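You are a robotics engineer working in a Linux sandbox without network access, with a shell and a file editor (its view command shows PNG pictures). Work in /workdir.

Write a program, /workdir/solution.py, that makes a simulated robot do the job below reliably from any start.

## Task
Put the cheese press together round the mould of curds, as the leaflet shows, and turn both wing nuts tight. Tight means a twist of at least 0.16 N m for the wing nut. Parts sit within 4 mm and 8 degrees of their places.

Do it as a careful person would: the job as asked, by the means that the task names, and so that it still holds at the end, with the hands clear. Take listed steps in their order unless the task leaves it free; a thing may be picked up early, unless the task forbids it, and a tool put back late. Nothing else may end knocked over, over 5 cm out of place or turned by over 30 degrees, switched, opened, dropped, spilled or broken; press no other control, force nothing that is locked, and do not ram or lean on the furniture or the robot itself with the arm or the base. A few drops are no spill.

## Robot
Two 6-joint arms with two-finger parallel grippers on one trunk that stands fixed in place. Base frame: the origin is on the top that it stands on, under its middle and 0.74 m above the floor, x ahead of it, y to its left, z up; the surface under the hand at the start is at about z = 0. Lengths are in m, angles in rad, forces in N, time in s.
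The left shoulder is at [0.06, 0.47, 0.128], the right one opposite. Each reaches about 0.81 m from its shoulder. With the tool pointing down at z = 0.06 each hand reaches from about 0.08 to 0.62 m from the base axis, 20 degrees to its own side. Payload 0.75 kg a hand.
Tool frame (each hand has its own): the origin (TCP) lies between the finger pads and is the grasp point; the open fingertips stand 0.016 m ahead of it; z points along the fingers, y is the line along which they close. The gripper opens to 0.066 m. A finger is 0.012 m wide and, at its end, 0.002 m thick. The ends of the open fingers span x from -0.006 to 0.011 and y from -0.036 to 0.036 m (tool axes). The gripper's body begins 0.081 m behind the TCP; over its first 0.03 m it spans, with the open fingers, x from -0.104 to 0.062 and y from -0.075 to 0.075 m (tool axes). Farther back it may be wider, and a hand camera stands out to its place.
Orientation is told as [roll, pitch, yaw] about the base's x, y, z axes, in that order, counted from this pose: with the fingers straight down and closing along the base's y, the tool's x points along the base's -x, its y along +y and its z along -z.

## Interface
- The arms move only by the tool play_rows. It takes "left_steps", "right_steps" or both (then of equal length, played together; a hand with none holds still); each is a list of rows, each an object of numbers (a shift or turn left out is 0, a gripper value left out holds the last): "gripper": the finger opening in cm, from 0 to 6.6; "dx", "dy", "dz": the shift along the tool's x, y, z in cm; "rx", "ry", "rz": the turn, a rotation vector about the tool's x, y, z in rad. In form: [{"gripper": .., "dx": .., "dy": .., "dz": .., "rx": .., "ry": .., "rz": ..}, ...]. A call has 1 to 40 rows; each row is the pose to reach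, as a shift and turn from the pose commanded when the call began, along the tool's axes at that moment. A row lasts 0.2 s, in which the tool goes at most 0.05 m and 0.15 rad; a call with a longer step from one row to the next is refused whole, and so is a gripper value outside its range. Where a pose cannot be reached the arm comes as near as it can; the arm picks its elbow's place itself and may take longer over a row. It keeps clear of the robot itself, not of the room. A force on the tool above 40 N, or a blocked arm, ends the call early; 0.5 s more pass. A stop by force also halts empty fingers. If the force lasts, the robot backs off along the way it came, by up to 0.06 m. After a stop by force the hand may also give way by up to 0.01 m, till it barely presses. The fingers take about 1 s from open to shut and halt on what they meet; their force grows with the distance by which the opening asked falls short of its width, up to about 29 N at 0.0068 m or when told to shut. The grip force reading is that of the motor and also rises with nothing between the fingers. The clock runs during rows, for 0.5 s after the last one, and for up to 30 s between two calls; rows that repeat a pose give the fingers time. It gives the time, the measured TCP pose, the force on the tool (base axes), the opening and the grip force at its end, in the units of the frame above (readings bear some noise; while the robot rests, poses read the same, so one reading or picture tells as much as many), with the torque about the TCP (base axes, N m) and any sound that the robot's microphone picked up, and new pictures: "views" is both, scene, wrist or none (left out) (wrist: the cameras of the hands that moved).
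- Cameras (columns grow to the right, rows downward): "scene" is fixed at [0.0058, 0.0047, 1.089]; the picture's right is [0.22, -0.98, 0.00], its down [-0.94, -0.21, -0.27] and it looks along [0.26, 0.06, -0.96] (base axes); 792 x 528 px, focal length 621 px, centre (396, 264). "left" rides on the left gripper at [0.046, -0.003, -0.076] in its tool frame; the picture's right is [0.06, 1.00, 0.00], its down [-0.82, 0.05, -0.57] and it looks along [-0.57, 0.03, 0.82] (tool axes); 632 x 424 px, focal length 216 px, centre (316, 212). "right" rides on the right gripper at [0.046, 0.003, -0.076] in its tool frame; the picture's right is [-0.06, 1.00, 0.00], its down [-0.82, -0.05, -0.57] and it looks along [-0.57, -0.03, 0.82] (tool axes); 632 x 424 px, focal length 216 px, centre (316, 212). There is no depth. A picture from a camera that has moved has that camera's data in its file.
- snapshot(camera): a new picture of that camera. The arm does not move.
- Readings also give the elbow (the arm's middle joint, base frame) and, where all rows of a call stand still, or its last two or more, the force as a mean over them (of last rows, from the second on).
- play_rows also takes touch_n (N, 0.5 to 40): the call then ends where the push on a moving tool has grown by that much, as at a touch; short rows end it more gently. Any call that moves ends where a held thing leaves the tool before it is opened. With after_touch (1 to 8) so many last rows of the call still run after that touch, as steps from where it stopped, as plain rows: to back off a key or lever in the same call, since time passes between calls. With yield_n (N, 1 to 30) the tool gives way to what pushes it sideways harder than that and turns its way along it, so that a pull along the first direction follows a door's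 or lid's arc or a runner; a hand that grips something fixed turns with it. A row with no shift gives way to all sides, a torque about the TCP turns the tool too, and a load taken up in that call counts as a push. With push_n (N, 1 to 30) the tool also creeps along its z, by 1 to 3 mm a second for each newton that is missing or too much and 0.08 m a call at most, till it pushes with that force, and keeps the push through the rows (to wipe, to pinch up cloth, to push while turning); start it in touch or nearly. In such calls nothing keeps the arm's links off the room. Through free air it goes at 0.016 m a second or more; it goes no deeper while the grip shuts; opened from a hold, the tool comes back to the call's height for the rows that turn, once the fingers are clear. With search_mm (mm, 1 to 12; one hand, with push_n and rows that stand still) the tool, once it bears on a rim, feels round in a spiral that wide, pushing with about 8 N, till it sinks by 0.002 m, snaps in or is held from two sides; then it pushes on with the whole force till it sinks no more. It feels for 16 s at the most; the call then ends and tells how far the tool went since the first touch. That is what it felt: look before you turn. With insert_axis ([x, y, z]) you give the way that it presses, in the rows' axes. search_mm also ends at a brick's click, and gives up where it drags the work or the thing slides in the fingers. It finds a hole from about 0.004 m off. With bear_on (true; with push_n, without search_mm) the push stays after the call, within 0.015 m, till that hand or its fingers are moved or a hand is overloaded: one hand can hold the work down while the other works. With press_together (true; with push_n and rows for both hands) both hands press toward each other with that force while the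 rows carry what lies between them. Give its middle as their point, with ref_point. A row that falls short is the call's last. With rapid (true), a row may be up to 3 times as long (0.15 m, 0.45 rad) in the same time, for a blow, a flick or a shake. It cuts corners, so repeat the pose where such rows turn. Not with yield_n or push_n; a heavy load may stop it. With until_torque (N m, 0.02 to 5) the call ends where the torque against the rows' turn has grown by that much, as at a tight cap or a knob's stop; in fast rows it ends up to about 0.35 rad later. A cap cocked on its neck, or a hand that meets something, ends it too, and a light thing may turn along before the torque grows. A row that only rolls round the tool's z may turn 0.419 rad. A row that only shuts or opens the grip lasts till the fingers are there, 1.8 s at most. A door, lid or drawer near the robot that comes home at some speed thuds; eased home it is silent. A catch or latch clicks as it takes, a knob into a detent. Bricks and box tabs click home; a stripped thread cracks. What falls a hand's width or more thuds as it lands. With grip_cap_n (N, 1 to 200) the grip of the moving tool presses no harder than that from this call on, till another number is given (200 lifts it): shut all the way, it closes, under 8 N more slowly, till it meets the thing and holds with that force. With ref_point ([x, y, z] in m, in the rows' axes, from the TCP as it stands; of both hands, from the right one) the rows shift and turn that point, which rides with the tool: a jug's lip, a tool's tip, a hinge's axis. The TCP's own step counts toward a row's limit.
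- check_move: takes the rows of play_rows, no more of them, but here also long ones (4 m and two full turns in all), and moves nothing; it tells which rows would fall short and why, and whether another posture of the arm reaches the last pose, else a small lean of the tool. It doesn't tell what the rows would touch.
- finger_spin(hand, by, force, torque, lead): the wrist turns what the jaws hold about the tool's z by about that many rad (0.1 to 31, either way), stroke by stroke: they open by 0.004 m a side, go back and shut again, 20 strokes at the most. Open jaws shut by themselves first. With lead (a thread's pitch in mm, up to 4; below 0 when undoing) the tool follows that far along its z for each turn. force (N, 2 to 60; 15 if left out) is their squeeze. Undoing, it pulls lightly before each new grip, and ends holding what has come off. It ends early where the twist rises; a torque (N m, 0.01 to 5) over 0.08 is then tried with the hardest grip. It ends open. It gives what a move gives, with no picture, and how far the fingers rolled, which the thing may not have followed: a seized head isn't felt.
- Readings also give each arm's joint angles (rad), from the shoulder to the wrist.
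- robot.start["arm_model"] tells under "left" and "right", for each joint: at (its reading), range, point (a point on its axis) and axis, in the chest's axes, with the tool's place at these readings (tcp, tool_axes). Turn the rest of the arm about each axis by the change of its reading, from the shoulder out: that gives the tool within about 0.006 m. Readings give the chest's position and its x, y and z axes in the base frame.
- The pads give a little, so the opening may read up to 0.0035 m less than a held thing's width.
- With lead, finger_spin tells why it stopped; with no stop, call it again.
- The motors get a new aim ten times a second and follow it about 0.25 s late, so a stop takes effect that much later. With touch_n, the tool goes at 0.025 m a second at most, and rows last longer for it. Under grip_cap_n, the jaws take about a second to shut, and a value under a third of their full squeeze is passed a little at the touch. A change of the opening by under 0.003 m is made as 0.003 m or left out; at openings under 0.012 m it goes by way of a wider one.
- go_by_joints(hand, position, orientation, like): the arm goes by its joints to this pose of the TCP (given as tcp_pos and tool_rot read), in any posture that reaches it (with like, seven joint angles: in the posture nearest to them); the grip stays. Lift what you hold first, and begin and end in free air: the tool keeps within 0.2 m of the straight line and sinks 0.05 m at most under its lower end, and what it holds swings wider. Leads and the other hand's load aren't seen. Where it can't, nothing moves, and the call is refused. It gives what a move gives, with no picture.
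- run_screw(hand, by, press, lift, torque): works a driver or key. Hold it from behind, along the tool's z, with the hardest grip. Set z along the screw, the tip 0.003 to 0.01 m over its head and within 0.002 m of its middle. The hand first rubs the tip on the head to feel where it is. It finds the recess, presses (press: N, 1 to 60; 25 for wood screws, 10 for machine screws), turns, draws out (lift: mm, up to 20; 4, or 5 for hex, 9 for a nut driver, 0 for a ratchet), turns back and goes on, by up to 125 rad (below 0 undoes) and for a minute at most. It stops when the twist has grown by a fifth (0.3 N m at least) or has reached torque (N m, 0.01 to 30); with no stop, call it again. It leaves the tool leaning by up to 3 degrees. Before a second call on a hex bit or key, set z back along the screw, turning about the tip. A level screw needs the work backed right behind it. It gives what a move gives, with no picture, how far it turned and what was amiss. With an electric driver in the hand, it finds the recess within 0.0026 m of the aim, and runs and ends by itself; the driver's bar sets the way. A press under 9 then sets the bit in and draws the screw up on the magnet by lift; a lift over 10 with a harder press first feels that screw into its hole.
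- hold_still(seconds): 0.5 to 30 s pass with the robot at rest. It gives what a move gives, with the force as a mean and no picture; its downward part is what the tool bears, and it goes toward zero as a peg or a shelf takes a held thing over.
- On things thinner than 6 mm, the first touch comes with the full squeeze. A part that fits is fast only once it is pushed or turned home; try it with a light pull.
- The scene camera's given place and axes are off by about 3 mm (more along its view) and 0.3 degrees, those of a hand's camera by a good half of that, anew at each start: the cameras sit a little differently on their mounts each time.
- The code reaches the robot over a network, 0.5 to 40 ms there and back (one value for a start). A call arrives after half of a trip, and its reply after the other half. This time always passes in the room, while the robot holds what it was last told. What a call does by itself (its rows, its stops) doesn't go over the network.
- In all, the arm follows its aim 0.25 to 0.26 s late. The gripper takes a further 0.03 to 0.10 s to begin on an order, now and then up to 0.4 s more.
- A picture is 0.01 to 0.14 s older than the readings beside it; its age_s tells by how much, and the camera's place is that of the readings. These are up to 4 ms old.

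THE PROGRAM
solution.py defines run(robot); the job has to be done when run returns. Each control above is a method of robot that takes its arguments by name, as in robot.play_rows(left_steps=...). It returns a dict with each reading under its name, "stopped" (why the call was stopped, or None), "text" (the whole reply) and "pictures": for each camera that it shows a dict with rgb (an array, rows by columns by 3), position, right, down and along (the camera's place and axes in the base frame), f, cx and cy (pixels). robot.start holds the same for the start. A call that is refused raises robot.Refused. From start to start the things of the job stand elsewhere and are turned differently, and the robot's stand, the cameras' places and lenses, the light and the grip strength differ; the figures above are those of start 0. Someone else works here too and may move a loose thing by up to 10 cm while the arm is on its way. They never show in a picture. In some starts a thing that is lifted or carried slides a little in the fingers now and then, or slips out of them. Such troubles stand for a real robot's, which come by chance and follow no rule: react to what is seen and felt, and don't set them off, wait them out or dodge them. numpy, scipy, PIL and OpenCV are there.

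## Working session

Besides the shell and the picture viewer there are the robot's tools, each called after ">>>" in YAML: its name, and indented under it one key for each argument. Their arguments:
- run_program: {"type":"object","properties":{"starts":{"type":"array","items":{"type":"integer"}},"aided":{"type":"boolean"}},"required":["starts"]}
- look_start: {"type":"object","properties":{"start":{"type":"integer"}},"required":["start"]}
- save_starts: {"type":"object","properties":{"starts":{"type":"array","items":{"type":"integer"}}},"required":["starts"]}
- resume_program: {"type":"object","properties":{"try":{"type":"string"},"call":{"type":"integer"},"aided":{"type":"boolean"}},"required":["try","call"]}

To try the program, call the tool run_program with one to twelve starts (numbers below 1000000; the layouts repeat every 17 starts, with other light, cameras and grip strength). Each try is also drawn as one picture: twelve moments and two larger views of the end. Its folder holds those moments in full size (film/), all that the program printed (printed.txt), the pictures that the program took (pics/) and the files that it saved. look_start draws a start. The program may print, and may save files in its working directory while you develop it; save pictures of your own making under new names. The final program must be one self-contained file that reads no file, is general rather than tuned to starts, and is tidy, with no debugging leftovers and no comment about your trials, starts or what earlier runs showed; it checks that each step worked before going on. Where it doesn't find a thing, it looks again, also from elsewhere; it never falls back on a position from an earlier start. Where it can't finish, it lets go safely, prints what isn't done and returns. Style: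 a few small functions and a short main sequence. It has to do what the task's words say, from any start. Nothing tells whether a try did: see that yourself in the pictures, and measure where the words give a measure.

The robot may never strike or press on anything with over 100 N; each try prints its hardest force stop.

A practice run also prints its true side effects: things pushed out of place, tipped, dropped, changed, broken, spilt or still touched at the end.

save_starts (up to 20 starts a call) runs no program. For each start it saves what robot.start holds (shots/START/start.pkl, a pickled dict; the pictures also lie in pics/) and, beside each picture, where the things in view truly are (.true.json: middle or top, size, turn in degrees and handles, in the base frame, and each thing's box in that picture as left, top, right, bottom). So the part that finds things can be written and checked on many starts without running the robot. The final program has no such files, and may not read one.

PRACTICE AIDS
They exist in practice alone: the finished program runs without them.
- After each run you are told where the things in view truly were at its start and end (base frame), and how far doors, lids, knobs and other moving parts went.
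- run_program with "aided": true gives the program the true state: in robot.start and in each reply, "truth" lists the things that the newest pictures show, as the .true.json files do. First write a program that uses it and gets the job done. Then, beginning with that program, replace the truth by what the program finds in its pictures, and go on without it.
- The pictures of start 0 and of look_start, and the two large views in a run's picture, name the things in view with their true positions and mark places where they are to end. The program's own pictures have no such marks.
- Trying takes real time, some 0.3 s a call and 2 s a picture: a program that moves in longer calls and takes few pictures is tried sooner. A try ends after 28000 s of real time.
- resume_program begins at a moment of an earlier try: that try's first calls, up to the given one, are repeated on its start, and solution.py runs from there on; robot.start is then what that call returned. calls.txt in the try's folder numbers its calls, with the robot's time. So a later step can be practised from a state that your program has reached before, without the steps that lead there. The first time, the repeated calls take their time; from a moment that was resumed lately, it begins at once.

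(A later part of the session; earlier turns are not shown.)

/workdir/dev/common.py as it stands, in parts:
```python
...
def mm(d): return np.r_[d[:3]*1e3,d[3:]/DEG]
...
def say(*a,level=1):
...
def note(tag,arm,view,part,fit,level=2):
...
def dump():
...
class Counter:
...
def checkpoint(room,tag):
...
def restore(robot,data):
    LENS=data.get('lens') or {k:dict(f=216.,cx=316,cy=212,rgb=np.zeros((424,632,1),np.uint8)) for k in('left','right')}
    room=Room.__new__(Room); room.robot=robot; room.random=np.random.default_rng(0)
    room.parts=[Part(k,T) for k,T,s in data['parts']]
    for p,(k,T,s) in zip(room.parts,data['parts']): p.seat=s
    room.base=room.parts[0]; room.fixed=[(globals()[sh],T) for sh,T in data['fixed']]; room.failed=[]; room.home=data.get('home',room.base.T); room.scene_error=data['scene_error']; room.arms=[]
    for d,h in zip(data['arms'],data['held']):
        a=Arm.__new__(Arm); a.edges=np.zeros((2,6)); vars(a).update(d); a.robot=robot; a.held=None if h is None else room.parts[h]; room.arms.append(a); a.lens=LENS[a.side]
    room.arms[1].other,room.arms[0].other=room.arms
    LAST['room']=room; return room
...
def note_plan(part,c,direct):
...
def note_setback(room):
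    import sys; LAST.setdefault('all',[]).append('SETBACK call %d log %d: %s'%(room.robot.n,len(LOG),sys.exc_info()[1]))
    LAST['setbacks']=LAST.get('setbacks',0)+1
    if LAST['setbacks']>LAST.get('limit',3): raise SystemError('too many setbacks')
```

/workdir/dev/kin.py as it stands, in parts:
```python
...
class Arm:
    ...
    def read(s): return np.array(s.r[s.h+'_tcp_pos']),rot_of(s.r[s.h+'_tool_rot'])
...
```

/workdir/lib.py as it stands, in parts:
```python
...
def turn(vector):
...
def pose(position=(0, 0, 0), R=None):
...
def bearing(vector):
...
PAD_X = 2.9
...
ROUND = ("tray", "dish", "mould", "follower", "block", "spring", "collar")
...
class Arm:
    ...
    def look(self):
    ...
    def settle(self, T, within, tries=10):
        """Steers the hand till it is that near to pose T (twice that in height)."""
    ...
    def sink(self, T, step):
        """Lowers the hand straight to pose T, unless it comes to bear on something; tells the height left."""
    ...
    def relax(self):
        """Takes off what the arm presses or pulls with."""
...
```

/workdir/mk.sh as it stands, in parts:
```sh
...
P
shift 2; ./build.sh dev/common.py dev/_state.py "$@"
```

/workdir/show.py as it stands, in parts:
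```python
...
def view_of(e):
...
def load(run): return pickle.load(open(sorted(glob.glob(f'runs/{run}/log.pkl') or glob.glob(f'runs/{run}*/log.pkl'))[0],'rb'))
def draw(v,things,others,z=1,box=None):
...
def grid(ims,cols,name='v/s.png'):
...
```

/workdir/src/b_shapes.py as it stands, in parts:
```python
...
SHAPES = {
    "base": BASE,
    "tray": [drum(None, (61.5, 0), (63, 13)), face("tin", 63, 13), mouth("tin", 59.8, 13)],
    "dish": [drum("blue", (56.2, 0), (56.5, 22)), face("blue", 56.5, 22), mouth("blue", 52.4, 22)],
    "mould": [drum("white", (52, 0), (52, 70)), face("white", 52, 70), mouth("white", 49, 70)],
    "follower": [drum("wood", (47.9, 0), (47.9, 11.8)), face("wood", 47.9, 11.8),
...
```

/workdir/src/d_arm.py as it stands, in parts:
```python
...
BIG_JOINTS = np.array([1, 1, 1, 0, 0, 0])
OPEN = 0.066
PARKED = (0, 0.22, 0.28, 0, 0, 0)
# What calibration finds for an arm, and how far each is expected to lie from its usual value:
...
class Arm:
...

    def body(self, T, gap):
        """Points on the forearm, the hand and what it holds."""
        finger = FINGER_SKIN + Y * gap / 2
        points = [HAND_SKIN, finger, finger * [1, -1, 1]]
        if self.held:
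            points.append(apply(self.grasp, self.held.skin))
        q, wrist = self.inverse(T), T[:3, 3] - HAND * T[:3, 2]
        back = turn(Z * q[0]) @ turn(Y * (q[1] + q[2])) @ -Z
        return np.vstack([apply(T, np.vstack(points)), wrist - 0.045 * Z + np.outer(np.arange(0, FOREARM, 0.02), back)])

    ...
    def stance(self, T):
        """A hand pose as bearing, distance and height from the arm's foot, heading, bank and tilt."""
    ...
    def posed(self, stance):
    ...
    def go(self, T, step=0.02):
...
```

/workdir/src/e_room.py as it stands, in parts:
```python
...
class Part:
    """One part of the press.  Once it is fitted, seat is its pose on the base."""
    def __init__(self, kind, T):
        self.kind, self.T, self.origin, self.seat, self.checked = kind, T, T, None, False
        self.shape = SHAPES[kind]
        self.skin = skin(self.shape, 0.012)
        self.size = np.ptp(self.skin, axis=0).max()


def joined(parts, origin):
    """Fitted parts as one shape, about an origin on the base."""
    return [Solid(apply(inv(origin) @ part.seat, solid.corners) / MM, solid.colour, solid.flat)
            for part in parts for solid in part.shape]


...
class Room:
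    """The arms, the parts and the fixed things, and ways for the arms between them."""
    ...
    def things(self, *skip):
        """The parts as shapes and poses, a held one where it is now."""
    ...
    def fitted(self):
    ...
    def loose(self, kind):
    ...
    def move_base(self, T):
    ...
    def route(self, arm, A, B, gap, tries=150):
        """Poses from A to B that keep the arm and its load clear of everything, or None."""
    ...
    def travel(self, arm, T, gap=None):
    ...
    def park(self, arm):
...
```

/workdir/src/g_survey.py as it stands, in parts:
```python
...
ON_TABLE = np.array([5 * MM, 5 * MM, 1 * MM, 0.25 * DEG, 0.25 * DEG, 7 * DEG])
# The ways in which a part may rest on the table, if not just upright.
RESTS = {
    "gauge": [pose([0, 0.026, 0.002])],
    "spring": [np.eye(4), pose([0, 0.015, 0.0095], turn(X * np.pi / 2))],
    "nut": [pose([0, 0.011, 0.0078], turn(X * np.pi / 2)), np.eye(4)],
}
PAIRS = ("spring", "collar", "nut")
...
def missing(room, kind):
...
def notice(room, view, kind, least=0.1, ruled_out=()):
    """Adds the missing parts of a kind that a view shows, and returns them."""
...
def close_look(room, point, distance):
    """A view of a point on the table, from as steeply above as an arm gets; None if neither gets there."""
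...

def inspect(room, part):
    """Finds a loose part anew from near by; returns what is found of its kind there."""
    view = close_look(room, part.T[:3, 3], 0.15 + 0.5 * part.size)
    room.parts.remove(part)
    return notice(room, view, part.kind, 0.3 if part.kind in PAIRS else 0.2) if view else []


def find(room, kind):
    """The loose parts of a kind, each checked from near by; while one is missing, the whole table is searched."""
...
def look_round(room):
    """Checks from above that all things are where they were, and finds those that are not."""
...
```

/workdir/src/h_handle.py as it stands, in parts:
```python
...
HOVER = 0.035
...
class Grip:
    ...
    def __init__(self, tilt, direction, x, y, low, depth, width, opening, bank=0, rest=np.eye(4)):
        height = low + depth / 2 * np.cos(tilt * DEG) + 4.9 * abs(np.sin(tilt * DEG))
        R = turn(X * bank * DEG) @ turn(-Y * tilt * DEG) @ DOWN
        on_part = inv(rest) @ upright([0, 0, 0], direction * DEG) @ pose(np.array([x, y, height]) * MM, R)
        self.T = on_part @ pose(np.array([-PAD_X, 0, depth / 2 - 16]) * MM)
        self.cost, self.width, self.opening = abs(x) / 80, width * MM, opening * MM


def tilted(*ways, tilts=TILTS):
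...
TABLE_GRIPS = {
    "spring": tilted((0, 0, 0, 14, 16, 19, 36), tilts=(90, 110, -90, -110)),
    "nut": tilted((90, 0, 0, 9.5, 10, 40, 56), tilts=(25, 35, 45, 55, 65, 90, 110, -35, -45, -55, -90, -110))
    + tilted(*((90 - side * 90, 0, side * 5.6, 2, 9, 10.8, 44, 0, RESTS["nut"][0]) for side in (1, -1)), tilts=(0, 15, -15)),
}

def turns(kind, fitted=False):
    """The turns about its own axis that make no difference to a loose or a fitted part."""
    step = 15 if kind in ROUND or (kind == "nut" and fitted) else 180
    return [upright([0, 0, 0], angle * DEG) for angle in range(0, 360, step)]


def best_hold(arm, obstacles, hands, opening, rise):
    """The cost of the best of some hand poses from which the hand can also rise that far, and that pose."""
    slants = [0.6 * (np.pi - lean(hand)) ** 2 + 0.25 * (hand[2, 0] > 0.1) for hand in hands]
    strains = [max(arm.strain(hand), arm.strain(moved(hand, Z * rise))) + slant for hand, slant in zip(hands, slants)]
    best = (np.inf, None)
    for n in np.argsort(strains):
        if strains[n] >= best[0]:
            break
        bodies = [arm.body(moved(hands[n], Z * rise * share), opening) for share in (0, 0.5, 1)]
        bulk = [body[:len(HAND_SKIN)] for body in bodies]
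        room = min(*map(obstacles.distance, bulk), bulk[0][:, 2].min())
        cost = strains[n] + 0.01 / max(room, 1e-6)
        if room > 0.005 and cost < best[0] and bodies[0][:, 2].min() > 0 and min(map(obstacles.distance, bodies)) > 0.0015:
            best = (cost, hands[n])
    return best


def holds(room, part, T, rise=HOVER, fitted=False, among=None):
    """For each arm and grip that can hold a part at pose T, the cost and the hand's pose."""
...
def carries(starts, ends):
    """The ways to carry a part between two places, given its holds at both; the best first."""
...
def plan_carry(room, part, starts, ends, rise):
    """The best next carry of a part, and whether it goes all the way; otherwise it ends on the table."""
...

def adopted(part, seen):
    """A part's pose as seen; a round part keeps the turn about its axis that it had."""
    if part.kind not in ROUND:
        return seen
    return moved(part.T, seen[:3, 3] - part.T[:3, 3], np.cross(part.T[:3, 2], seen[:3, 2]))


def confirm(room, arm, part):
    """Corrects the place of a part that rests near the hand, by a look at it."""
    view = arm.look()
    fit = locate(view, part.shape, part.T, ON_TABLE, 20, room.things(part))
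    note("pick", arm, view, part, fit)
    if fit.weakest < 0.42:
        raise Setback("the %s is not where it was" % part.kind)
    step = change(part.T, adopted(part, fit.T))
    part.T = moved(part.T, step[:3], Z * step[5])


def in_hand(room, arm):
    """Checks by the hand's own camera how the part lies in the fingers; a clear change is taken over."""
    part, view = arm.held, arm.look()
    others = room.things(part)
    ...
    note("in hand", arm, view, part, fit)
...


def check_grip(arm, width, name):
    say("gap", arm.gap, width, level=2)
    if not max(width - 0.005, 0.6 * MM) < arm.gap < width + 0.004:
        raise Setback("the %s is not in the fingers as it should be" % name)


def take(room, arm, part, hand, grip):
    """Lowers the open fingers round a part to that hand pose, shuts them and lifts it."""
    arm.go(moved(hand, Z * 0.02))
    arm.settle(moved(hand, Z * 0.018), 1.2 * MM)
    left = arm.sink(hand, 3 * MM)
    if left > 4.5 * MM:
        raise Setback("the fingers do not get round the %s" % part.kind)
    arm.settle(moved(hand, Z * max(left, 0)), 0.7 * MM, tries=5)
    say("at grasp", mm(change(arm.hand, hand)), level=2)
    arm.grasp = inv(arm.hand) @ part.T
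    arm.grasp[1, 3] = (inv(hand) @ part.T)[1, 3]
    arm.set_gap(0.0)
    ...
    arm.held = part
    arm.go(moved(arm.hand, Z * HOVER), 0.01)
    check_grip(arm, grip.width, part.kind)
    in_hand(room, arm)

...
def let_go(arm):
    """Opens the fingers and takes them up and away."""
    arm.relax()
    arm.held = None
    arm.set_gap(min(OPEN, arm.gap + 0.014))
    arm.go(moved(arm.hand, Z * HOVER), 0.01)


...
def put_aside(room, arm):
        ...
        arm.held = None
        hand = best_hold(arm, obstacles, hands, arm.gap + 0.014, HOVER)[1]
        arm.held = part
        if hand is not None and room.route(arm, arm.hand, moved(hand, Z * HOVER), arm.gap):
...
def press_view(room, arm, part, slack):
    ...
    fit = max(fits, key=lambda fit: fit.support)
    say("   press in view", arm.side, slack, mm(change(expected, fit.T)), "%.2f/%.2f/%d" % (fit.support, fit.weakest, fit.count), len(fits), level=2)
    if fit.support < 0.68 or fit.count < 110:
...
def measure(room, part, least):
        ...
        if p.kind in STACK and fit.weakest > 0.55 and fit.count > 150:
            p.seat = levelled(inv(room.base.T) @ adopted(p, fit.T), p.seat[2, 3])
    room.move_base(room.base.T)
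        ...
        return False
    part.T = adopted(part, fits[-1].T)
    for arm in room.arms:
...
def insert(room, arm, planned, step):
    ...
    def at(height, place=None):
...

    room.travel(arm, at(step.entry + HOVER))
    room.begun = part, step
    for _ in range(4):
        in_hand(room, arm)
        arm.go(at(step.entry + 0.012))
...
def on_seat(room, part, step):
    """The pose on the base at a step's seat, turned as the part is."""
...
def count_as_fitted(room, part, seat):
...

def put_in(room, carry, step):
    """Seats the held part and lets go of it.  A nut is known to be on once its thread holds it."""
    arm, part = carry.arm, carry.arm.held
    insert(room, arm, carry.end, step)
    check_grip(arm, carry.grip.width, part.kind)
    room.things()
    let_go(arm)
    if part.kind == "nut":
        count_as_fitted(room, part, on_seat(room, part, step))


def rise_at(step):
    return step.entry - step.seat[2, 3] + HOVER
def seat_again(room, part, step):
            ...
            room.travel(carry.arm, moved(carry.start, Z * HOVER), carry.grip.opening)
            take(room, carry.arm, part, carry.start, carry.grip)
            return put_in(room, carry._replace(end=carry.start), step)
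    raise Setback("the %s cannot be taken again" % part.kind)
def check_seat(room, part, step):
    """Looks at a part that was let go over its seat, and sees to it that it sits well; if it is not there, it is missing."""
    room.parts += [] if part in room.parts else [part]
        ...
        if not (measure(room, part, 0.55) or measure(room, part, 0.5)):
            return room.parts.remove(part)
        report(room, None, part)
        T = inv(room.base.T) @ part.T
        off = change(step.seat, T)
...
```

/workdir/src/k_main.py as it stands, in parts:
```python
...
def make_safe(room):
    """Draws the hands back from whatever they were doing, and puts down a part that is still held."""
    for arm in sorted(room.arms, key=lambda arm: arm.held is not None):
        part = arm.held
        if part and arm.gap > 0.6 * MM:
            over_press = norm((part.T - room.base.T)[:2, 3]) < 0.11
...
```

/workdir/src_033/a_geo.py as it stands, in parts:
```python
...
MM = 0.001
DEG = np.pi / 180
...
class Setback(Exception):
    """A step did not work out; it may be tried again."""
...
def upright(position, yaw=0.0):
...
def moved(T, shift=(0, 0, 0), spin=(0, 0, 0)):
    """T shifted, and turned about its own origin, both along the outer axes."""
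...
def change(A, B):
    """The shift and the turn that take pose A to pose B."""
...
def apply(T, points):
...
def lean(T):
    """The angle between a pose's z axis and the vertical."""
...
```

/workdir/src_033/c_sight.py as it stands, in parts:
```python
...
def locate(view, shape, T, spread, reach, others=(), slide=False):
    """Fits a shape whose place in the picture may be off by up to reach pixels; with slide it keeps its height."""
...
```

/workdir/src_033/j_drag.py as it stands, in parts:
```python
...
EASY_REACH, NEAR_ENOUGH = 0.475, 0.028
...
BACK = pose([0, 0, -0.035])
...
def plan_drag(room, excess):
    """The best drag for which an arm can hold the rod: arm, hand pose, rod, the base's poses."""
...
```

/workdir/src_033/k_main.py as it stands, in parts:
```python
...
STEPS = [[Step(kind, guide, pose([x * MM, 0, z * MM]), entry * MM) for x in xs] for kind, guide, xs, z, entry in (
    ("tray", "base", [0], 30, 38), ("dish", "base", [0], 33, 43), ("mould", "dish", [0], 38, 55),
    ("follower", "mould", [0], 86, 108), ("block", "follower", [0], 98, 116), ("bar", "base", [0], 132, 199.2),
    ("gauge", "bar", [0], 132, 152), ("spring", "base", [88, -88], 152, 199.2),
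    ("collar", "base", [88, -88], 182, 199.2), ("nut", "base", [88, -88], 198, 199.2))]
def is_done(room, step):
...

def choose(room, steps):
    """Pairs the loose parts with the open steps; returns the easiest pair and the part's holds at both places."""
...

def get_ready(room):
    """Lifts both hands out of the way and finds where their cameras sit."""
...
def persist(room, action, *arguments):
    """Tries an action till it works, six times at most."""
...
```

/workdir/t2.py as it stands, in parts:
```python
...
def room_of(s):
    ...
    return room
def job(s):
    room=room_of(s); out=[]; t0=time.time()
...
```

```bash
cd /workdir && cat > ed.py <<'E'
def sub(f,a,b,n=1):
    s=open('src/'+f).read(); assert s.count(a)>=1,(f,a); 
    assert n is None or s.count(a)==n,(f,a,s.count(a))
    open('src/'+f,'w').write(s.replace(a,b))
def span(f,start,end,new):
    s=open('src/'+f).read(); i=s.index(start); j=s.index(end,i) if end else len(s)
    open('src/'+f,'w').write(s[:i]+new+s[j:])
E
python - <<'E'
from ed import *
sub('d_arm.py','''    def body(self, T, gap):
        """Points on the forearm, the hand and what it holds."""''','''    def body(self, T, gap, loaded=True):
        """Points on the forearm, the hand and, if loaded, what it holds."""''')
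sub('d_arm.py','''        if self.held:
            points.append''','''        if self.held and loaded:
            points.append''')
sub('h_handle.py','Z * rise * share), opening) for share','Z * rise * share), opening, False) for share')
sub('h_handle.py','''        arm.held = None
        hand = best_hold(arm, obstacles, hands, arm.gap + 0.014, HOVER)[1]
        arm.held = part
''','''        hand = best_hold(arm, obstacles, hands, arm.gap + 0.014, HOVER)[1]
''')
sub('h_handle.py','max(width - 0.005, 0.6 * MM)','max(width - 0.005, SHUT)')
sub('d_arm.py','OPEN = 0.066\n','OPEN, SHUT = 0.066, 0.8 * MM\n')
sub('h_handle.py','def take(room, arm, part, hand, grip):','def take(room, arm, part, hand, grip, rise=HOVER):')
sub('h_handle.py','''    arm.go(moved(arm.hand, Z * HOVER), 0.01)
    check_grip''','''    arm.go(moved(arm.hand, Z * rise), 0.01)
    check_grip''')
sub('h_handle.py','take(room, carry.arm, part, carry.start, carry.grip)\n','take(room, carry.arm, part, carry.start, carry.grip, rise_at(step))\n')
sub('h_handle.py','''    room.travel(arm, at(step.entry + HOVER))
    room.begun = part, step
''','''    room.begun = part, step
    room.travel(arm, at(step.entry + HOVER))
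''')
span('h_handle.py','def put_in(','def rise_at(','''def put_in(room, carry, step):
    """Seats the held part and lets go of it."""
    insert(room, carry.arm, carry.end, step)
    check_grip(carry.arm, carry.grip.width, step.kind)
    room.things()
    let_go(carry.arm)


''')
sub('h_handle.py','''sees to it that it sits well; if it is not there, it is missing."""''','''sees to it that it sits well."""''')
sub('h_handle.py','''            return room.parts.remove(part)
''','''            room.parts.remove(part)
            raise Setback("the %s does not show where it was put" % part.kind)
''')
span('k_main.py','def choose(','def get_ready(','''def choose(room, parts, steps):
    """Pairs the loose parts with the open steps; returns the easiest pair and the part's holds at both places."""
    seats = [room.base.T @ step.seat for step in steps]
    starts = {part: holds(room, part, part.T) for part in parts}
    ends = [holds(room, parts[0], seat, rise_at(step), True) for seat, step in zip(seats, steps)]

    def cost(pair):
        part, n = pair
        return min([carry.cost for carry in carries(starts[part], ends[n])] + [30 + norm((part.T - seats[n])[:2, 3])])

    pairings = [list(zip(parts, order)) for order in itertools.permutations(range(len(steps)), len(parts))]
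    part, n = min(min(pairings, key=lambda pairs: sum(map(cost, pairs))), key=cost)
    return part, steps[n], starts[part], ends[n]


def fetch(room, parts, steps):
    """Carries one of the parts to its seat; one that no grip takes all the way is put down elsewhere first."""
    for arm in room.arms:
        room.park(arm)
    part, step, starts, ends = choose(room, parts, steps)
    carry, all_the_way = plan_carry(room, part, starts, ends, rise_at(step))
    note_plan(part, carry, all_the_way)
    rest = carry.end @ inv(carry.start) @ part.T
    room.begun = None
    room.failed.append((carry.arm, carry.grip))
    pick(room, part, carry)
    if not all_the_way:
        set_down(room, carry.arm, rest)
    else:
        put_in(room, carry, step)
        if part.kind == "nut":
            count_as_fitted(room, part, on_seat(room, part, step))
        else:
            check_seat(room, part, step)
    room.failed.pop()


def fit_parts(room, steps):
    """Fits the parts of one kind.  One that was lost on its way and is not on the table may be on its seat."""
    kind = steps[0].kind
    for _ in range(4 * len(steps)):
        if not (steps := [step for step in steps if not is_done(room, step)]):
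            return
        look_round(room)
        parts = find(room, kind)
        if room.begun and missing(room, kind):
            check_seat(room, *room.begun)
        elif parts:
            fetch(room, parts, steps)
        else:
            raise Setback("no %s can be found" % kind)
        checkpoint(room, kind)
    raise Setback("the %s does not get to its place" % kind)


''')
sub('k_main.py','''    for arm in sorted(room.arms, key=lambda arm: arm.held is not None):
        part = arm.held
        if part and arm.gap > 0.6 * MM:''','''    readings = room.robot.hold_still(seconds=1)
    for arm in sorted(room.arms, key=lambda arm: arm.held is not None):
        part = arm.held
        arm.take(readings)
        if part and arm.gap > SHUT:''')
E
cat > dev/e12.py <<'E'
def run(robot):
    robot=Counter(robot)
    try:
        if 'STATE' in globals(): robot.n=CALL0; room=restore(robot,STATE)
        else: room=LAST['room']=Room(robot); get_ready(room); persist(room,survey); say('scene error',mm(change(np.eye(4),room.scene_error))); persist(room,take_stock); checkpoint(room,'surveyed')
        for steps in STEPS[:-1]: persist(room,fit_parts,steps)
        if not any(p.kind=='nut' for p in room.fitted()): persist(room,slide_press,out_of_reach); checkpoint(room,'drawn')
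        persist(room,fit_parts,STEPS[-1]); persist(room,tighten); checkpoint(room,'tight'); persist(room,slide_press,out_of_place)
    except (SystemError,Setback) as e: print('GAVE UP',e)
    finally: dump()
E
python - <<'E'
s=open('dev/common.py').read()
s=s.replace("room.failed=[]; room.home","room.failed=[]; room.begun=None; room.scene=None; room.home")
s=s.replace("a.edges=np.zeros((2,6)); vars(a)","a.edges=np.zeros((2,6)); a.twists=[]; vars(a)")
s=s.replace("""    LAST['setbacks']=LAST.get('setbacks',0)+1""","""    checkpoint(room,'setback'); LAST['setbacks']=LAST.get('setbacks',0)+1""")
open('dev/common.py','w').write(s)
s=open('t2.py').read()
i=s.index('def job(s):')
s=s[:i]+'''class Bare:
    def likeness(s,c): return np.ones((10,10),np.float32)
    def project(s,p): return np.zeros((len(p),2)),0
def job(s):
    room=room_of(s); out=[]; t0=time.time(); room.scene=Bare()
    solution.find=lambda room,kind: room.loose(kind); solution.look_round=lambda r:0; solution.checkpoint=lambda *a:0
    solution.note_plan=lambda part,c,d: out.append('%s:%s%.0f>%.0f/%.0f%s'%(part.kind[:3],c.arm.side[0],c.arm.stance(c.start)[5]/DEG,c.arm.stance(c.end)[5]/DEG,c.cost,'' if d else 'RELAY'))
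    def pick(room,part,c): c.arm.h=part
    def insert(room,c,step): c.arm.h.seat=step.seat; room.move_base(room.base.T)
    def set_down(room,arm,T): arm.h.T=T
    solution.pick,solution.put_in,solution.set_down,solution.check_seat=pick,insert,set_down,lambda *a:0
    def slide(ex):
      for _ in range(5):
        if ex(room,room.base.T)<NEAR_ENOUGH: return
        arm,hand,rod,poses=plan_drag(room,ex)
        r=room.route(arm,arm.posed(PARKED),hand@BACK,.03); room.move_base(poses[-1]); r2=room.route(arm,moved(hand,apply(poses[-1],rod)-apply(poses[0],rod))@BACK,arm.posed(PARKED),OPEN)
        out.append('DRAG %s %.3f>%.3f %dcm%s'%(arm.side[0],ex(room,poses[0]),ex(room,poses[-1]),len(poses)-1,'' if r and r2 else ' NOROUTE'))
    try:
        for steps in STEPS[:-1]:
            if ALL: fit_parts(room,steps)
            else:
                for st,p in zip(steps,room.loose(steps[0].kind)): p.seat=st.seat
                room.move_base(room.base.T)
        slide(out_of_reach); fit_parts(room,STEPS[-1]); slide(out_of_place)
    except Setback as e: out.append('FAIL %r'%e)
    return '%d %s | %.0fs'%(s,' '.join(out),time.time()-t0)
ALL='all' in sys.argv
if __name__=='__main__':
    for r in Pool(2).imap(job,[int(a) for a in sys.argv[1:] if a!='all'] or range(17)): print(r,flush=True)
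'''
open('t2.py','w').write(s)
E
./build.sh dev/common.py dev/e12.py && timeout 560 python t2.py
```

```text
0 DRAG l 0.119>-0.001 12cm nut:l0>0/14RELAY nut:l-35>55/8RELAY nut:l-0>0/2 nut:r-0>-0/15RELAY nut:l45>-45/9RELAY nut:l0>0/3 DRAG l 0.120>0.008 12cm | 28s
1 DRAG l 0.169>-0.003 18cm nut:r-35>55/8RELAY nut:r-0>0/2 nut:l-35>55/9RELAY nut:r0>0/3 DRAG l 0.180>0.016 17cm | 11s
2 DRAG l 0.053>-0.002 6cm nut:l35>35/16RELAY nut:r0>0/14RELAY nut:r-35>55/8RELAY nut:r0>0/2 nut:l-35>55/8RELAY nut:l-0>0/3 DRAG r 0.060>0.004 6cm | 24s
3 DRAG l 0.074>-0.003 8cm nut:l-35>55/8RELAY nut:l-0>0/2 nut:r-35>55/9RELAY nut:l0>0/3 DRAG l 0.080>0.006 8cm | 10s
4 DRAG r 0.047>-0.002 8cm nut:r0>0/15RELAY nut:l-0>-0/15RELAY nut:l-35>55/8RELAY nut:l0>0/2 nut:r-35>55/8RELAY nut:r-0>0/3 DRAG r 0.080>0.006 8cm | 25s
5 nut:l45>-45/8RELAY nut:l0>0/2 nut:r-35>55/8RELAY nut:r0>0/2 | 8s
6 DRAG r 0.131>-0.003 15cm nut:r0>0/15RELAY nut:l-35>55/9RELAY nut:r-0>0/3 nut:r-35>55/8RELAY nut:r0>0/2 DRAG r 0.150>0.010 15cm | 18s
7 DRAG l 0.053>-0.003 6cm nut:l-35>55/8RELAY nut:l-0>0/3 nut:r-35>55/8RELAY nut:r-0>0/3 DRAG l 0.060>0.004 6cm | 9s
8 DRAG r 0.059>-0.001 6cm nut:l-35>55/9RELAY nut:r-0>0/6RELAY nut:r-0>0/2 nut:r-15>-15/16RELAY nut:r-35>55/8RELAY nut:r0>0/3 DRAG r 0.060>0.004 6cm | 30s
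9 DRAG r 0.154>-0.003 18cm nut:r0>0/13RELAY nut:r-35>55/7RELAY nut:r0>0/2 nut:l-0>0/15RELAY nut:l-35>55/8RELAY nut:r-0>0/3 DRAG r 0.180>0.013 18cm | 32s
10 DRAG l 0.125>-0.000 13cm nut:l-35>55/9RELAY nut:l0>0/2 nut:r-35>55/9RELAY nut:l-0>0/3 DRAG l 0.130>0.013 12cm | 13s
11 DRAG l 0.142>0.001 15cm nut:l-35>55/10RELAY nut:l-0>0/3 nut:r0>0/15RELAY nut:r-35>55/8RELAY nut:r-0>0/3 DRAG l 0.150>0.010 15cm | 18s
12 DRAG l 0.123>-0.005 13cm nut:r-0>-0/14RELAY nut:l-35>55/8RELAY nut:l-0>0/2 nut:r-35>55/8RELAY nut:l-0>0/3 DRAG l 0.130>0.009 13cm | 18s
13 nut:l-20>-20/14RELAY nut:l-35>55/8RELAY nut:l-0>0/2 nut:r-35>55/8RELAY nut:r-0>0/2 | 17s
14 nut:l-35>55/8RELAY nut:l-0>0/2 nut:r0>0/14RELAY nut:r-35>55/8RELAY nut:r-0>0/2 | 16s
15 DRAG l 0.030>0.000 9cm nut:l15>15/15RELAY nut:l-35>55/8RELAY nut:l-0>0/2 nut:r-35>55/8RELAY nut:r0>0/3 DRAG l 0.090>0.006 9cm | 17s
16 nut:r0>0/14RELAY nut:l-35>55/8RELAY nut:l0>0/3 nut:r-35>55/8RELAY nut:r0>0/2 | 16s
```

```bash
cd /workdir && python - <<'E'
from lay import things
for s in range(34):
    print(s,[(t['foot_top_z'],t['centre'][2],t.get('size')) for t in things(s) if t['name']=='wing nut'])
E
python show.py 033_start16 4 101z35 102z50 103z50 104z60 105z50 106z50 107z50 86z35
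```

```text
0 [([0.0, 0.016], 0.008, [0.04, 0.016, 0.022]), ([0.0, 0.016], 0.008, [0.04, 0.016, 0.022])]
1 [([0.0, 0.016], 0.008, [0.04, 0.016, 0.022]), ([0.0, 0.016], 0.008, [0.04, 0.016, 0.022])]
2 [([0.0, 0.016], 0.008, [0.04, 0.016, 0.022]), ([0.0, 0.016], 0.008, [0.04, 0.016, 0.022])]
3 [([0.0, 0.016], 0.008, [0.04, 0.016, 0.022]), ([0.0, 0.016], 0.008, [0.04, 0.016, 0.022])]
4 [([0.0, 0.016], 0.008, [0.04, 0.016, 0.022]), ([0.0, 0.016], 0.008, [0.04, 0.016, 0.022])]
5 [([0.0, 0.016], 0.008, [0.04, 0.016, 0.022]), ([0.0, 0.016], 0.008, [0.04, 0.016, 0.022])]
6 [([0.0, 0.016], 0.008, [0.04, 0.016, 0.022]), ([0.0, 0.016], 0.008, [0.04, 0.016, 0.022])]
7 [([0.0, 0.016], 0.008, [0.04, 0.016, 0.022]), ([0.0, 0.016], 0.008, [0.04, 0.016, 0.022])]
8 [([0.0, 0.016], 0.008, [0.04, 0.016, 0.022]), ([0.0, 0.016], 0.008, [0.04, 0.016, 0.022])]
9 [([0.0, 0.016], 0.008, [0.04, 0.016, 0.022]), ([0.0, 0.016], 0.008, [0.04, 0.016, 0.022])]
10 [([0.0, 0.016], 0.008, [0.04, 0.016, 0.022]), ([0.0, 0.016], 0.008, [0.04, 0.016, 0.022])]
11 [([0.0, 0.016], 0.008, [0.04, 0.016, 0.022]), ([0.0, 0.016], 0.008, [0.04, 0.016, 0.022])]
12 [([0.0, 0.016], 0.008, [0.04, 0.016, 0.022])]
13 [([0.0, 0.016], 0.008, [0.04, 0.016, 0.022]), ([0.0, 0.016], 0.008, [0.04, 0.016, 0.022])]
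14 [([0.0, 0.016], 0.008, [0.04, 0.016, 0.022]), ([0.0, 0.016], 0.008, [0.04, 0.016, 0.022])]
15 [([0.0, 0.016], 0.008, [0.04, 0.016, 0.022]), ([0.0, 0.016], 0.008, [0.04, 0.016, 0.022])]
16 [([0.0, 0.016], 0.008, [0.04, 0.016, 0.022]), ([0.0, 0.016], 0.008, [0.04, 0.016, 0.022])]
17 [([0.0, 0.016], 0.008, [0.04, 0.016, 0.022]), ([0.0, 0.016], 0.008, [0.04, 0.016, 0.022])]
18 [([0.0, 0.016], 0.008, [0.04, 0.016, 0.022]), ([0.0, 0.016], 0.008, [0.04, 0.016, 0.022])]
19 [([0.0, 0.016], 0.008, [0.04, 0.016, 0.022]), ([0.0, 0.016], 0.008, [0.04, 0.016, 0.022])]
20 [([0.0, 0.016], 0.008, [0.04, 0.016, 0.022]), ([0.0, 0.016], 0.008, [0.04, 0.016, 0.022])]
21 [([0.0, 0.016], 0.008, [0.04, 0.016, 0.022]), ([0.0, 0.016], 0.008, [0.04, 0.016, 0.022])]
22 [([0.0, 0.016], 0.008, [0.04, 0.016, 0.022]), ([0.0, 0.016], 0.008, [0.04, 0.016, 0.022])]
23 [([0.0, 0.016], 0.008, [0.04, 0.016, 0.022]), ([0.0, 0.016], 0.008, [0.04, 0.016, 0.022])]
24 [([0.0, 0.016], 0.008, [0.04, 0.016, 0.022]), ([0.0, 0.016], 0.008, [0.04, 0.016, 0.022])]
25 [([0.0, 0.016], 0.008, [0.04, 0.016, 0.022]), ([0.0, 0.016], 0.008, [0.04, 0.016, 0.022])]
26 [([0.0, 0.016], 0.008, [0.04, 0.016, 0.022]), ([0.0, 0.016], 0.008, [0.04, 0.016, 0.022])]
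27 [([0.0, 0.016], 0.008, [0.04, 0.016, 0.022]), ([0.0, 0.016], 0.008, [0.04, 0.016, 0.022])]
28 [([0.0, 0.016], 0.008, [0.04, 0.016, 0.022]), ([0.0, 0.016], 0.008, [0.04, 0.016, 0.022])]
29 [([0.0, 0.016], 0.008, [0.04, 0.016, 0.022]), ([0.0, 0.016], 0.008, [0.04, 0.016, 0.022])]
30 [([0.0, 0.016], 0.008, [0.04, 0.016, 0.022]), ([0.0, 0.016], 0.008, [0.04, 0.016, 0.022])]
31 [([0.0, 0.016], 0.008, [0.04, 0.016, 0.022]), ([0.0, 0.016], 0.008, [0.04, 0.016, 0.022])]
32 [([0.0, 0.016], 0.008, [0.04, 0.016, 0.022]), ([0.0, 0.016], 0.008, [0.04, 0.016, 0.022])]
33 [([0.0, 0.016], 0.008, [0.04, 0.016, 0.022]), ([0.0, 0.016], 0.008, [0.04, 0.016, 0.022])]
```

View /workdir/v/s.png

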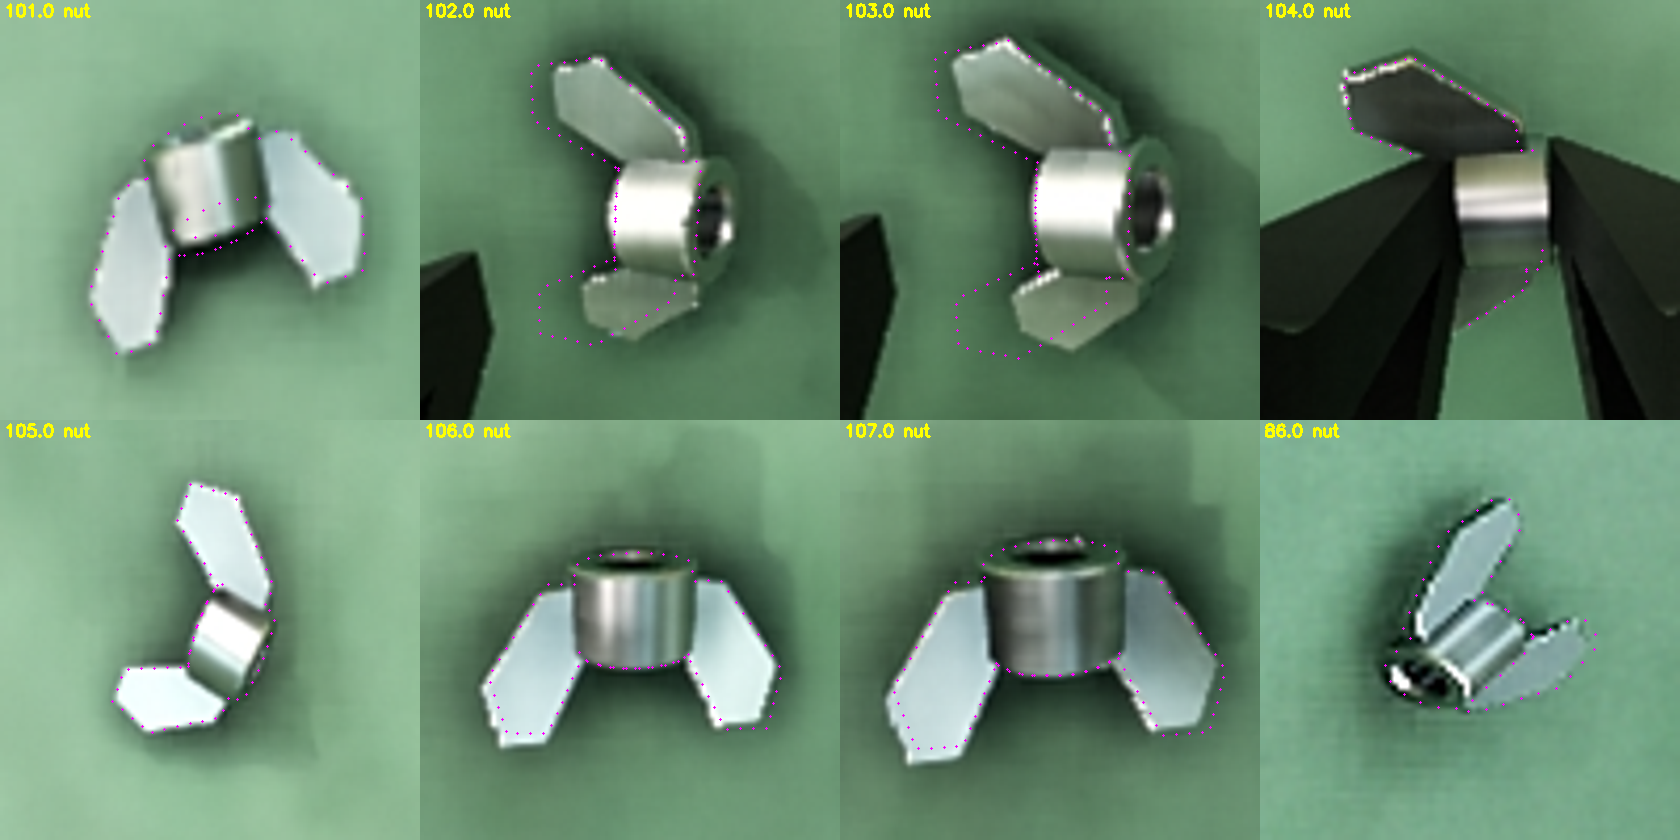

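```bash
cd /workdir && cat > an53.py <<'E'
from show import *
import os
from multiprocessing import Pool
def job(run):
    L=load(run); out=[]
    for i,e in enumerate(L):
        k,G,T=e['fits'][0]
        if k!='nut' or e['tag'] not in('seen','pick') or lean(T)<1: continue
        v=view_of(e['views'][0]); oth=[(SHAPES[q],P) for q,P in e['others']]
        if v.project(T[:3,3])[1]>.24: continue
        r=[]
        for roll in (-18,-12,-6,0,6,12,18):
            f=max((locate(v,SHAPES[k],moved(T,spin=Z*y*DEG)@upright([0,0,0],roll*DEG),ON_TABLE,20,oth) for y in (0,)),key=lambda f:f.support); r.append(f.support)
        out.append('%s %d %s '%(run,i,e['tag'])+' '.join('%.2f'%s for s in r)+' best %d'%(np.argmax(r)*6-18))
    return '\n'.join(out)
if __name__=='__main__':
    runs=[os.path.basename(d) for d in sorted(glob.glob('runs/0[23]*')) if os.path.exists(d+'/log.pkl')][-8:]
    for r in Pool(2).map(job,runs):
        if r: print(r)
E
python an53.py
```

```text
033_start1 112 seen 0.82 0.82 0.79 0.77 0.79 0.83 0.80 best 12
033_start1 113 seen 0.65 0.79 0.90 0.89 0.79 0.70 0.63 best -6
033_start1 114 pick 0.82 0.88 0.91 0.90 0.88 0.82 0.70 best -6
033_start1 115 pick 0.86 0.90 0.91 0.93 0.93 0.89 0.71 best 0
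033_start1 119 seen 0.79 0.81 0.93 1.00 0.98 0.87 0.83 best 0
033_start1 120 seen 0.95 0.95 0.93 0.93 0.91 0.74 0.64 best -18
033_start1 121 pick 0.78 0.94 0.92 0.92 0.88 0.90 0.82 best -12
033_start1 122 pick 0.85 0.92 0.92 0.84 0.80 0.85 0.86 best -12
033_start13 83 seen 0.67 0.72 0.81 0.94 0.94 0.79 0.68 best 0
033_start13 84 seen 1.00 1.00 0.98 1.00 1.00 0.98 0.85 best -18
033_start13 85 pick 0.78 0.82 0.89 0.90 0.85 0.85 0.72 best 0
033_start13 86 pick 0.77 0.88 0.90 0.92 0.93 0.83 0.68 best 6
033_start13 91 seen 0.73 0.81 0.83 0.79 0.91 0.87 0.78 best 6
033_start13 92 pick 0.80 0.83 0.76 0.84 0.81 0.71 0.72 best 0
033_start13 93 pick 0.69 0.79 0.77 0.88 0.81 0.75 0.71 best 0
033_start13 95 seen 0.74 0.67 0.72 0.77 0.91 0.92 0.90 best 12
033_start13 96 pick 0.76 0.69 0.67 0.68 0.76 0.84 0.89 best 18
033_start13 97 pick 0.77 0.68 0.65 0.70 0.69 0.82 0.81 best 12
033_start13 102 seen 0.67 0.67 0.70 0.74 0.70 0.91 0.94 best 18
033_start13 103 pick 0.66 0.72 0.82 0.80 0.76 0.76 0.81 best -6
033_start13 104 pick 0.66 0.68 0.67 0.72 0.78 0.77 0.84 best 18
033_start16 81 seen 0.72 0.86 0.88 0.87 0.83 0.83 0.85 best -6
033_start16 82 seen 0.90 0.93 0.92 0.92 0.87 0.91 0.70 best -12
033_start16 83 pick 0.79 0.78 0.79 0.92 0.96 0.83 0.75 best 6
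033_start16 84 pick 0.70 0.70 0.79 0.84 0.74 0.82 0.77 best 0
033_start16 88 seen 0.95 0.97 0.97 0.98 0.98 0.97 0.92 best 0
033_start16 89 pick 0.90 0.97 1.00 0.97 0.93 0.96 0.87 best -6
033_start16 90 pick 0.79 0.88 0.96 0.96 0.92 0.88 0.82 best -6
033_start16 100 seen 0.61 0.55 0.64 0.57 0.55 0.60 0.57 best -6
033_start16 101 seen 0.58 0.69 0.72 0.78 0.73 0.70 0.72 best 0
033_start16 102 pick 0.61 0.58 0.57 0.57 0.58 0.52 0.53 best -18
033_start16 103 pick 0.62 0.61 0.63 0.58 0.53 0.51 0.54 best -6
033_start16 105 seen 0.95 0.91 0.89 0.87 0.80 0.79 0.68 best -18
033_start16 106 pick 0.86 0.86 0.74 0.74 0.74 0.76 0.75 best -12
033_start16 107 pick 0.87 0.80 0.67 0.71 0.63 0.67 0.71 best -18
```

```bash
cd /workdir && python - <<'E'
from ed import *
sub('g_survey.py','''def inspect(room, part):
    """Finds a loose part anew from near by; returns what is found of its kind there."""
    view = close_look(room, part.T[:3, 3], 0.15 + 0.5 * part.size)
    room.parts.remove(part)
    return notice(room, view, part.kind, 0.3 if part.kind in PAIRS else 0.2) if view else []
''','''def pin_down(room, view, part):
    """Corrects the place of a part on the table by a near view; tells whether it showed well.

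    A lying nut may have rolled onto one of its wings; that is left out of its pose.
    """
    yaws = np.array([0, -15, 15, -30, 30] if part.kind == "nut" else [0]) * DEG
    rolls = np.array([0, -15, 15] if part.kind == "nut" and lean(part.T) > 1 else [0]) * DEG
    fit, roll = max(((locate(view, part.shape, moved(part.T, spin=Z * yaw) @ upright(0, roll), ON_TABLE, 20, room.things(part)), roll)
                     for yaw in yaws for roll in rolls), key=lambda found: found[0].support)
    note("pick", None, view, part, fit)
    if fit.weakest > 0.42:
        step = change(part.T, part.adopted(fit.T @ upright(0, -roll)))
        part.T = moved(part.T, step[:3], Z * step[5])
    return fit.weakest > 0.42


def inspect(room, part):
    """Finds a loose part anew from near by; returns what is found of its kind there."""
    view = close_look(room, part.T[:3, 3], 0.15 + 0.5 * part.size)
    room.parts.remove(part)
    found = notice(room, view, part.kind, 0.3 if part.kind in PAIRS else 0.2) if view else []
    for new in found:
        pin_down(room, view, new)
    return found
''')
sub('e_room.py','''        self.size = np.ptp(self.skin, axis=0).max()
''','''        self.size = np.ptp(self.skin, axis=0).max()

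    def adopted(self, seen):
        """Its pose as seen; a round part keeps the turn about its axis that it had."""
        if self.kind not in ROUND:
            return seen
        return moved(self.T, seen[:3, 3] - self.T[:3, 3], np.cross(self.T[:3, 2], seen[:3, 2]))
''')
span('h_handle.py','def adopted(part, seen):','def in_hand(','')
sub('h_handle.py','adopted(part, fit.T)','part.adopted(fit.T)')
sub('h_handle.py','adopted(p, fit.T)','p.adopted(fit.T)')
sub('h_handle.py','adopted(part, fits[-1].T)','part.adopted(fits[-1].T)')
sub('h_handle.py','''    confirm(room, arm, part)
    arm.go(moved(part.T @ on_part, Z * 0.02))
    confirm(room, arm, part)
    part.origin''','''    for _ in range(2):
        if not pin_down(room, arm.look(), part):
            raise Setback("the %s is not where it was" % part.kind)
        arm.go(moved(part.T @ on_part, Z * 0.02))
    part.origin''')
sub('h_handle.py','''    arm.go(moved(hand, Z * 0.02))
    arm.settle(moved(hand, Z * 0.018), 1.2 * MM)
    left = arm.sink(hand, 3 * MM)
    if left > 4.5 * MM:
        raise Setback("the fingers do not get round the %s" % part.kind)
    arm.settle(moved(hand, Z * max(left, 0)), 0.7 * MM, tries=5)
''','''    arm.settle(moved(hand, Z * 0.018), 1.2 * MM)
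    left = arm.sink(moved(hand, -Z * grip.beyond), 3 * MM) - grip.beyond
    if left > 4.5 * MM:
        raise Setback("the fingers do not get round the %s" % part.kind)
    if grip.beyond:
        arm.relax()
    arm.settle(moved(hand, Z * max(left, -grip.beyond)), 0.7 * MM, tries=5)
''')
sub('h_handle.py','''        self.cost, self.width, self.opening = abs(x) / 80, width * MM, opening * MM
''','''        self.cost, self.width, self.opening = abs(x) / 80, width * MM, opening * MM
        self.beyond = 3 * MM if low < 1 else 0  # fingertips that have to reach the table feel for it
''')
span('h_handle.py','''    "nut": tilted((90, 0, 0, 9.5''','''}


def turns''','''    "nut": tilted(*((side * 90, side * -2.8, 0, 0.5, 10, 39.5, 56, 0, LYING) for side in (1, -1)), tilts=(0, 15, -15, 35, 45, -35, -45))
    + tilted(*((90 - side * 90, 0, side * 5.6, 2, 9, 10.8, 44, 0, LYING) for side in (1, -1)), tilts=(0, 15, -15)),
''')
sub('g_survey.py','''    "nut": [pose([0, 0.011, 0.0078], turn(X * np.pi / 2)), np.eye(4)],''','''    "nut": [LYING, np.eye(4)],''')
sub('g_survey.py','''RESTS = {''','''LYING = pose([0, 0.011, 0.0078], turn(X * np.pi / 2))
RESTS = {''')
E
./build.sh dev/common.py dev/e12.py; cat > an54.py <<'E'
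from show import *
import solution
from solution import Part, pin_down, mm
import time
class R:
    def things(s,*a): return s.t
L=load('033_start16'); ims=[]
solution.note=lambda tag,arm,view,part,fit: (print('%.2f/%.2f'%(fit.support,fit.weakest),mm(change(part.T,fit.T)),end=' '),setattr(R,'f',fit))
for i in (100,101,102,103,105,106,107,108):
    e=L[i]; k,G,T=e['fits'][0]; v=view_of(e['views'][0]); r=R(); r.t=[(SHAPES[q],P) for q,P in e['others']]
    p=Part('nut',G); t0=time.time(); pin_down(r,v,p); print(i,bearing(p.T[:,0])/DEG,p.T[:3,3]*1e3,'%.1fs'%(time.time()-t0))
    c=v.project(apply(p.T,[0,0,.011]))[0].astype(int); h=50
    ims.append(draw(v,[(SHAPES[k],R.f.T)],[],3.5,(c[0]-h,c[1]-h,c[0]+h,c[1]+h)))
grid(ims,4)
E
python an54.py; python - <<'E'
from lib import *
for g in TABLE_GRIPS['nut']: print(g.T[:3,3].round(4)*1e3,g.T[:3,2].round(2), (apply(g.T,[PAD_X*MM,0,.011])*1e3).round(1))
E
```

```text
0.69/0.47 [  6.83   3.74  -0.15   0.19   0.27 -23.63] 100 13.02910513335151 [ 471.4  -310.34    7.73] 0.5s
0.78/0.62 [-0.12  1.   -2.29  0.3  -0.02  0.18] 101 15.808892670671115 [ 469.94 -308.83    3.63] 0.6s
0.62/0.53 [  2.22  -4.85  -2.15   3.84 -14.77  -2.84] 102 12.823654972239426 [ 472.28 -314.69    3.77] 0.7s
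0.64/0.46 [ 0.26 -0.84 -1.13 -1.42 14.95 -5.09] 103 3.108670195262442 [ 473.8  -314.64    5.32] 0.7s
0.95/0.94 [ 0.97  0.46  0.25 -4.67 14.11 -3.2 ] 105 17.34445003719193 [ 235.18 -340.05    5.99] 0.6s
0.89/0.78 [ 1.31  1.2   0.91 -4.98 14.26 -3.64] 106 16.947983903428707 [ 235.52 -339.32    6.65] 0.7s
0.87/0.81 [-0.4   0.54  2.55 -4.84 14.31 -1.67] 107 16.954646223194494 [ 235.3  -339.7     6.16] 0.7s
0.86/0.69 [ 0.42 -0.27  1.66  0.28 -0.17 -0.13] 108 106.60011227709926 [ 216.79 -317.58    6.33] 0.2s
[ 0.   8.7 10.9] [ 0. -1. -0.] [-0.  -2.3 13.8]
[ 0.   8.7 16.7] [ 0. -1. -0.] [ 0.  -2.3 13.8]
[-0.  10.2 13.8] [ 0.   -0.97 -0.26] [-0.  -1.2 13.8]
[ 0.  10.2 13.8] [ 0.   -0.97  0.26] [ 0.  -1.2 13.8]
[0.  8.7 8.2] [-0.   -0.97  0.26] [-0.  -1.2 13.8]
[ 0.   8.7 19.4] [-0.   -0.97 -0.26] [ 0.  -1.2 13.8]
[-0.  10.3 17.7] [ 0.   -0.82 -0.57] [-0.  -0.4 13.8]
[-0.  10.3  9.9] [ 0.   -0.82  0.57] [ 0.  -0.4 13.8]
[-0.   9.5 19.5] [ 0.   -0.71 -0.71] [-0.  -0.3 13.8]
[-0.   9.5  8.1] [ 0.   -0.71  0.71] [ 0.  -0.3 13.8]
[0.  7.  5.1] [-0.   -0.82  0.57] [-0.  -0.4 13.8]
[ 0.   7.  22.5] [-0.   -0.82 -0.57] [ 0.  -0.4 13.8]
[0.  5.4 4. ] [-0.   -0.71  0.71] [-0.  -0.3 13.8]
[ 0.   5.4 23.6] [-0.   -0.71 -0.71] [ 0.  -0.3 13.8]
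[ 2.9 10.2  5.4] [ 0. -1. -0.] [ 0.  -0.8  5.4]
[-2.9 10.2  5.4] [ 0. -1. -0.] [ 0.  -0.8  5.4]
[-0.2 11.7  5.4] [ 0.26 -0.97 -0.  ] [-0.1  0.3  5.4]
[ 0.2 11.7  5.4] [-0.26 -0.97 -0.  ] [0.1 0.3 5.4]
[ 5.8 10.2  5.4] [-0.26 -0.97 -0.  ] [0.1 0.3 5.4]
[-5.8 10.2  5.4] [ 0.26 -0.97 -0.  ] [-0.1  0.3  5.4]
```

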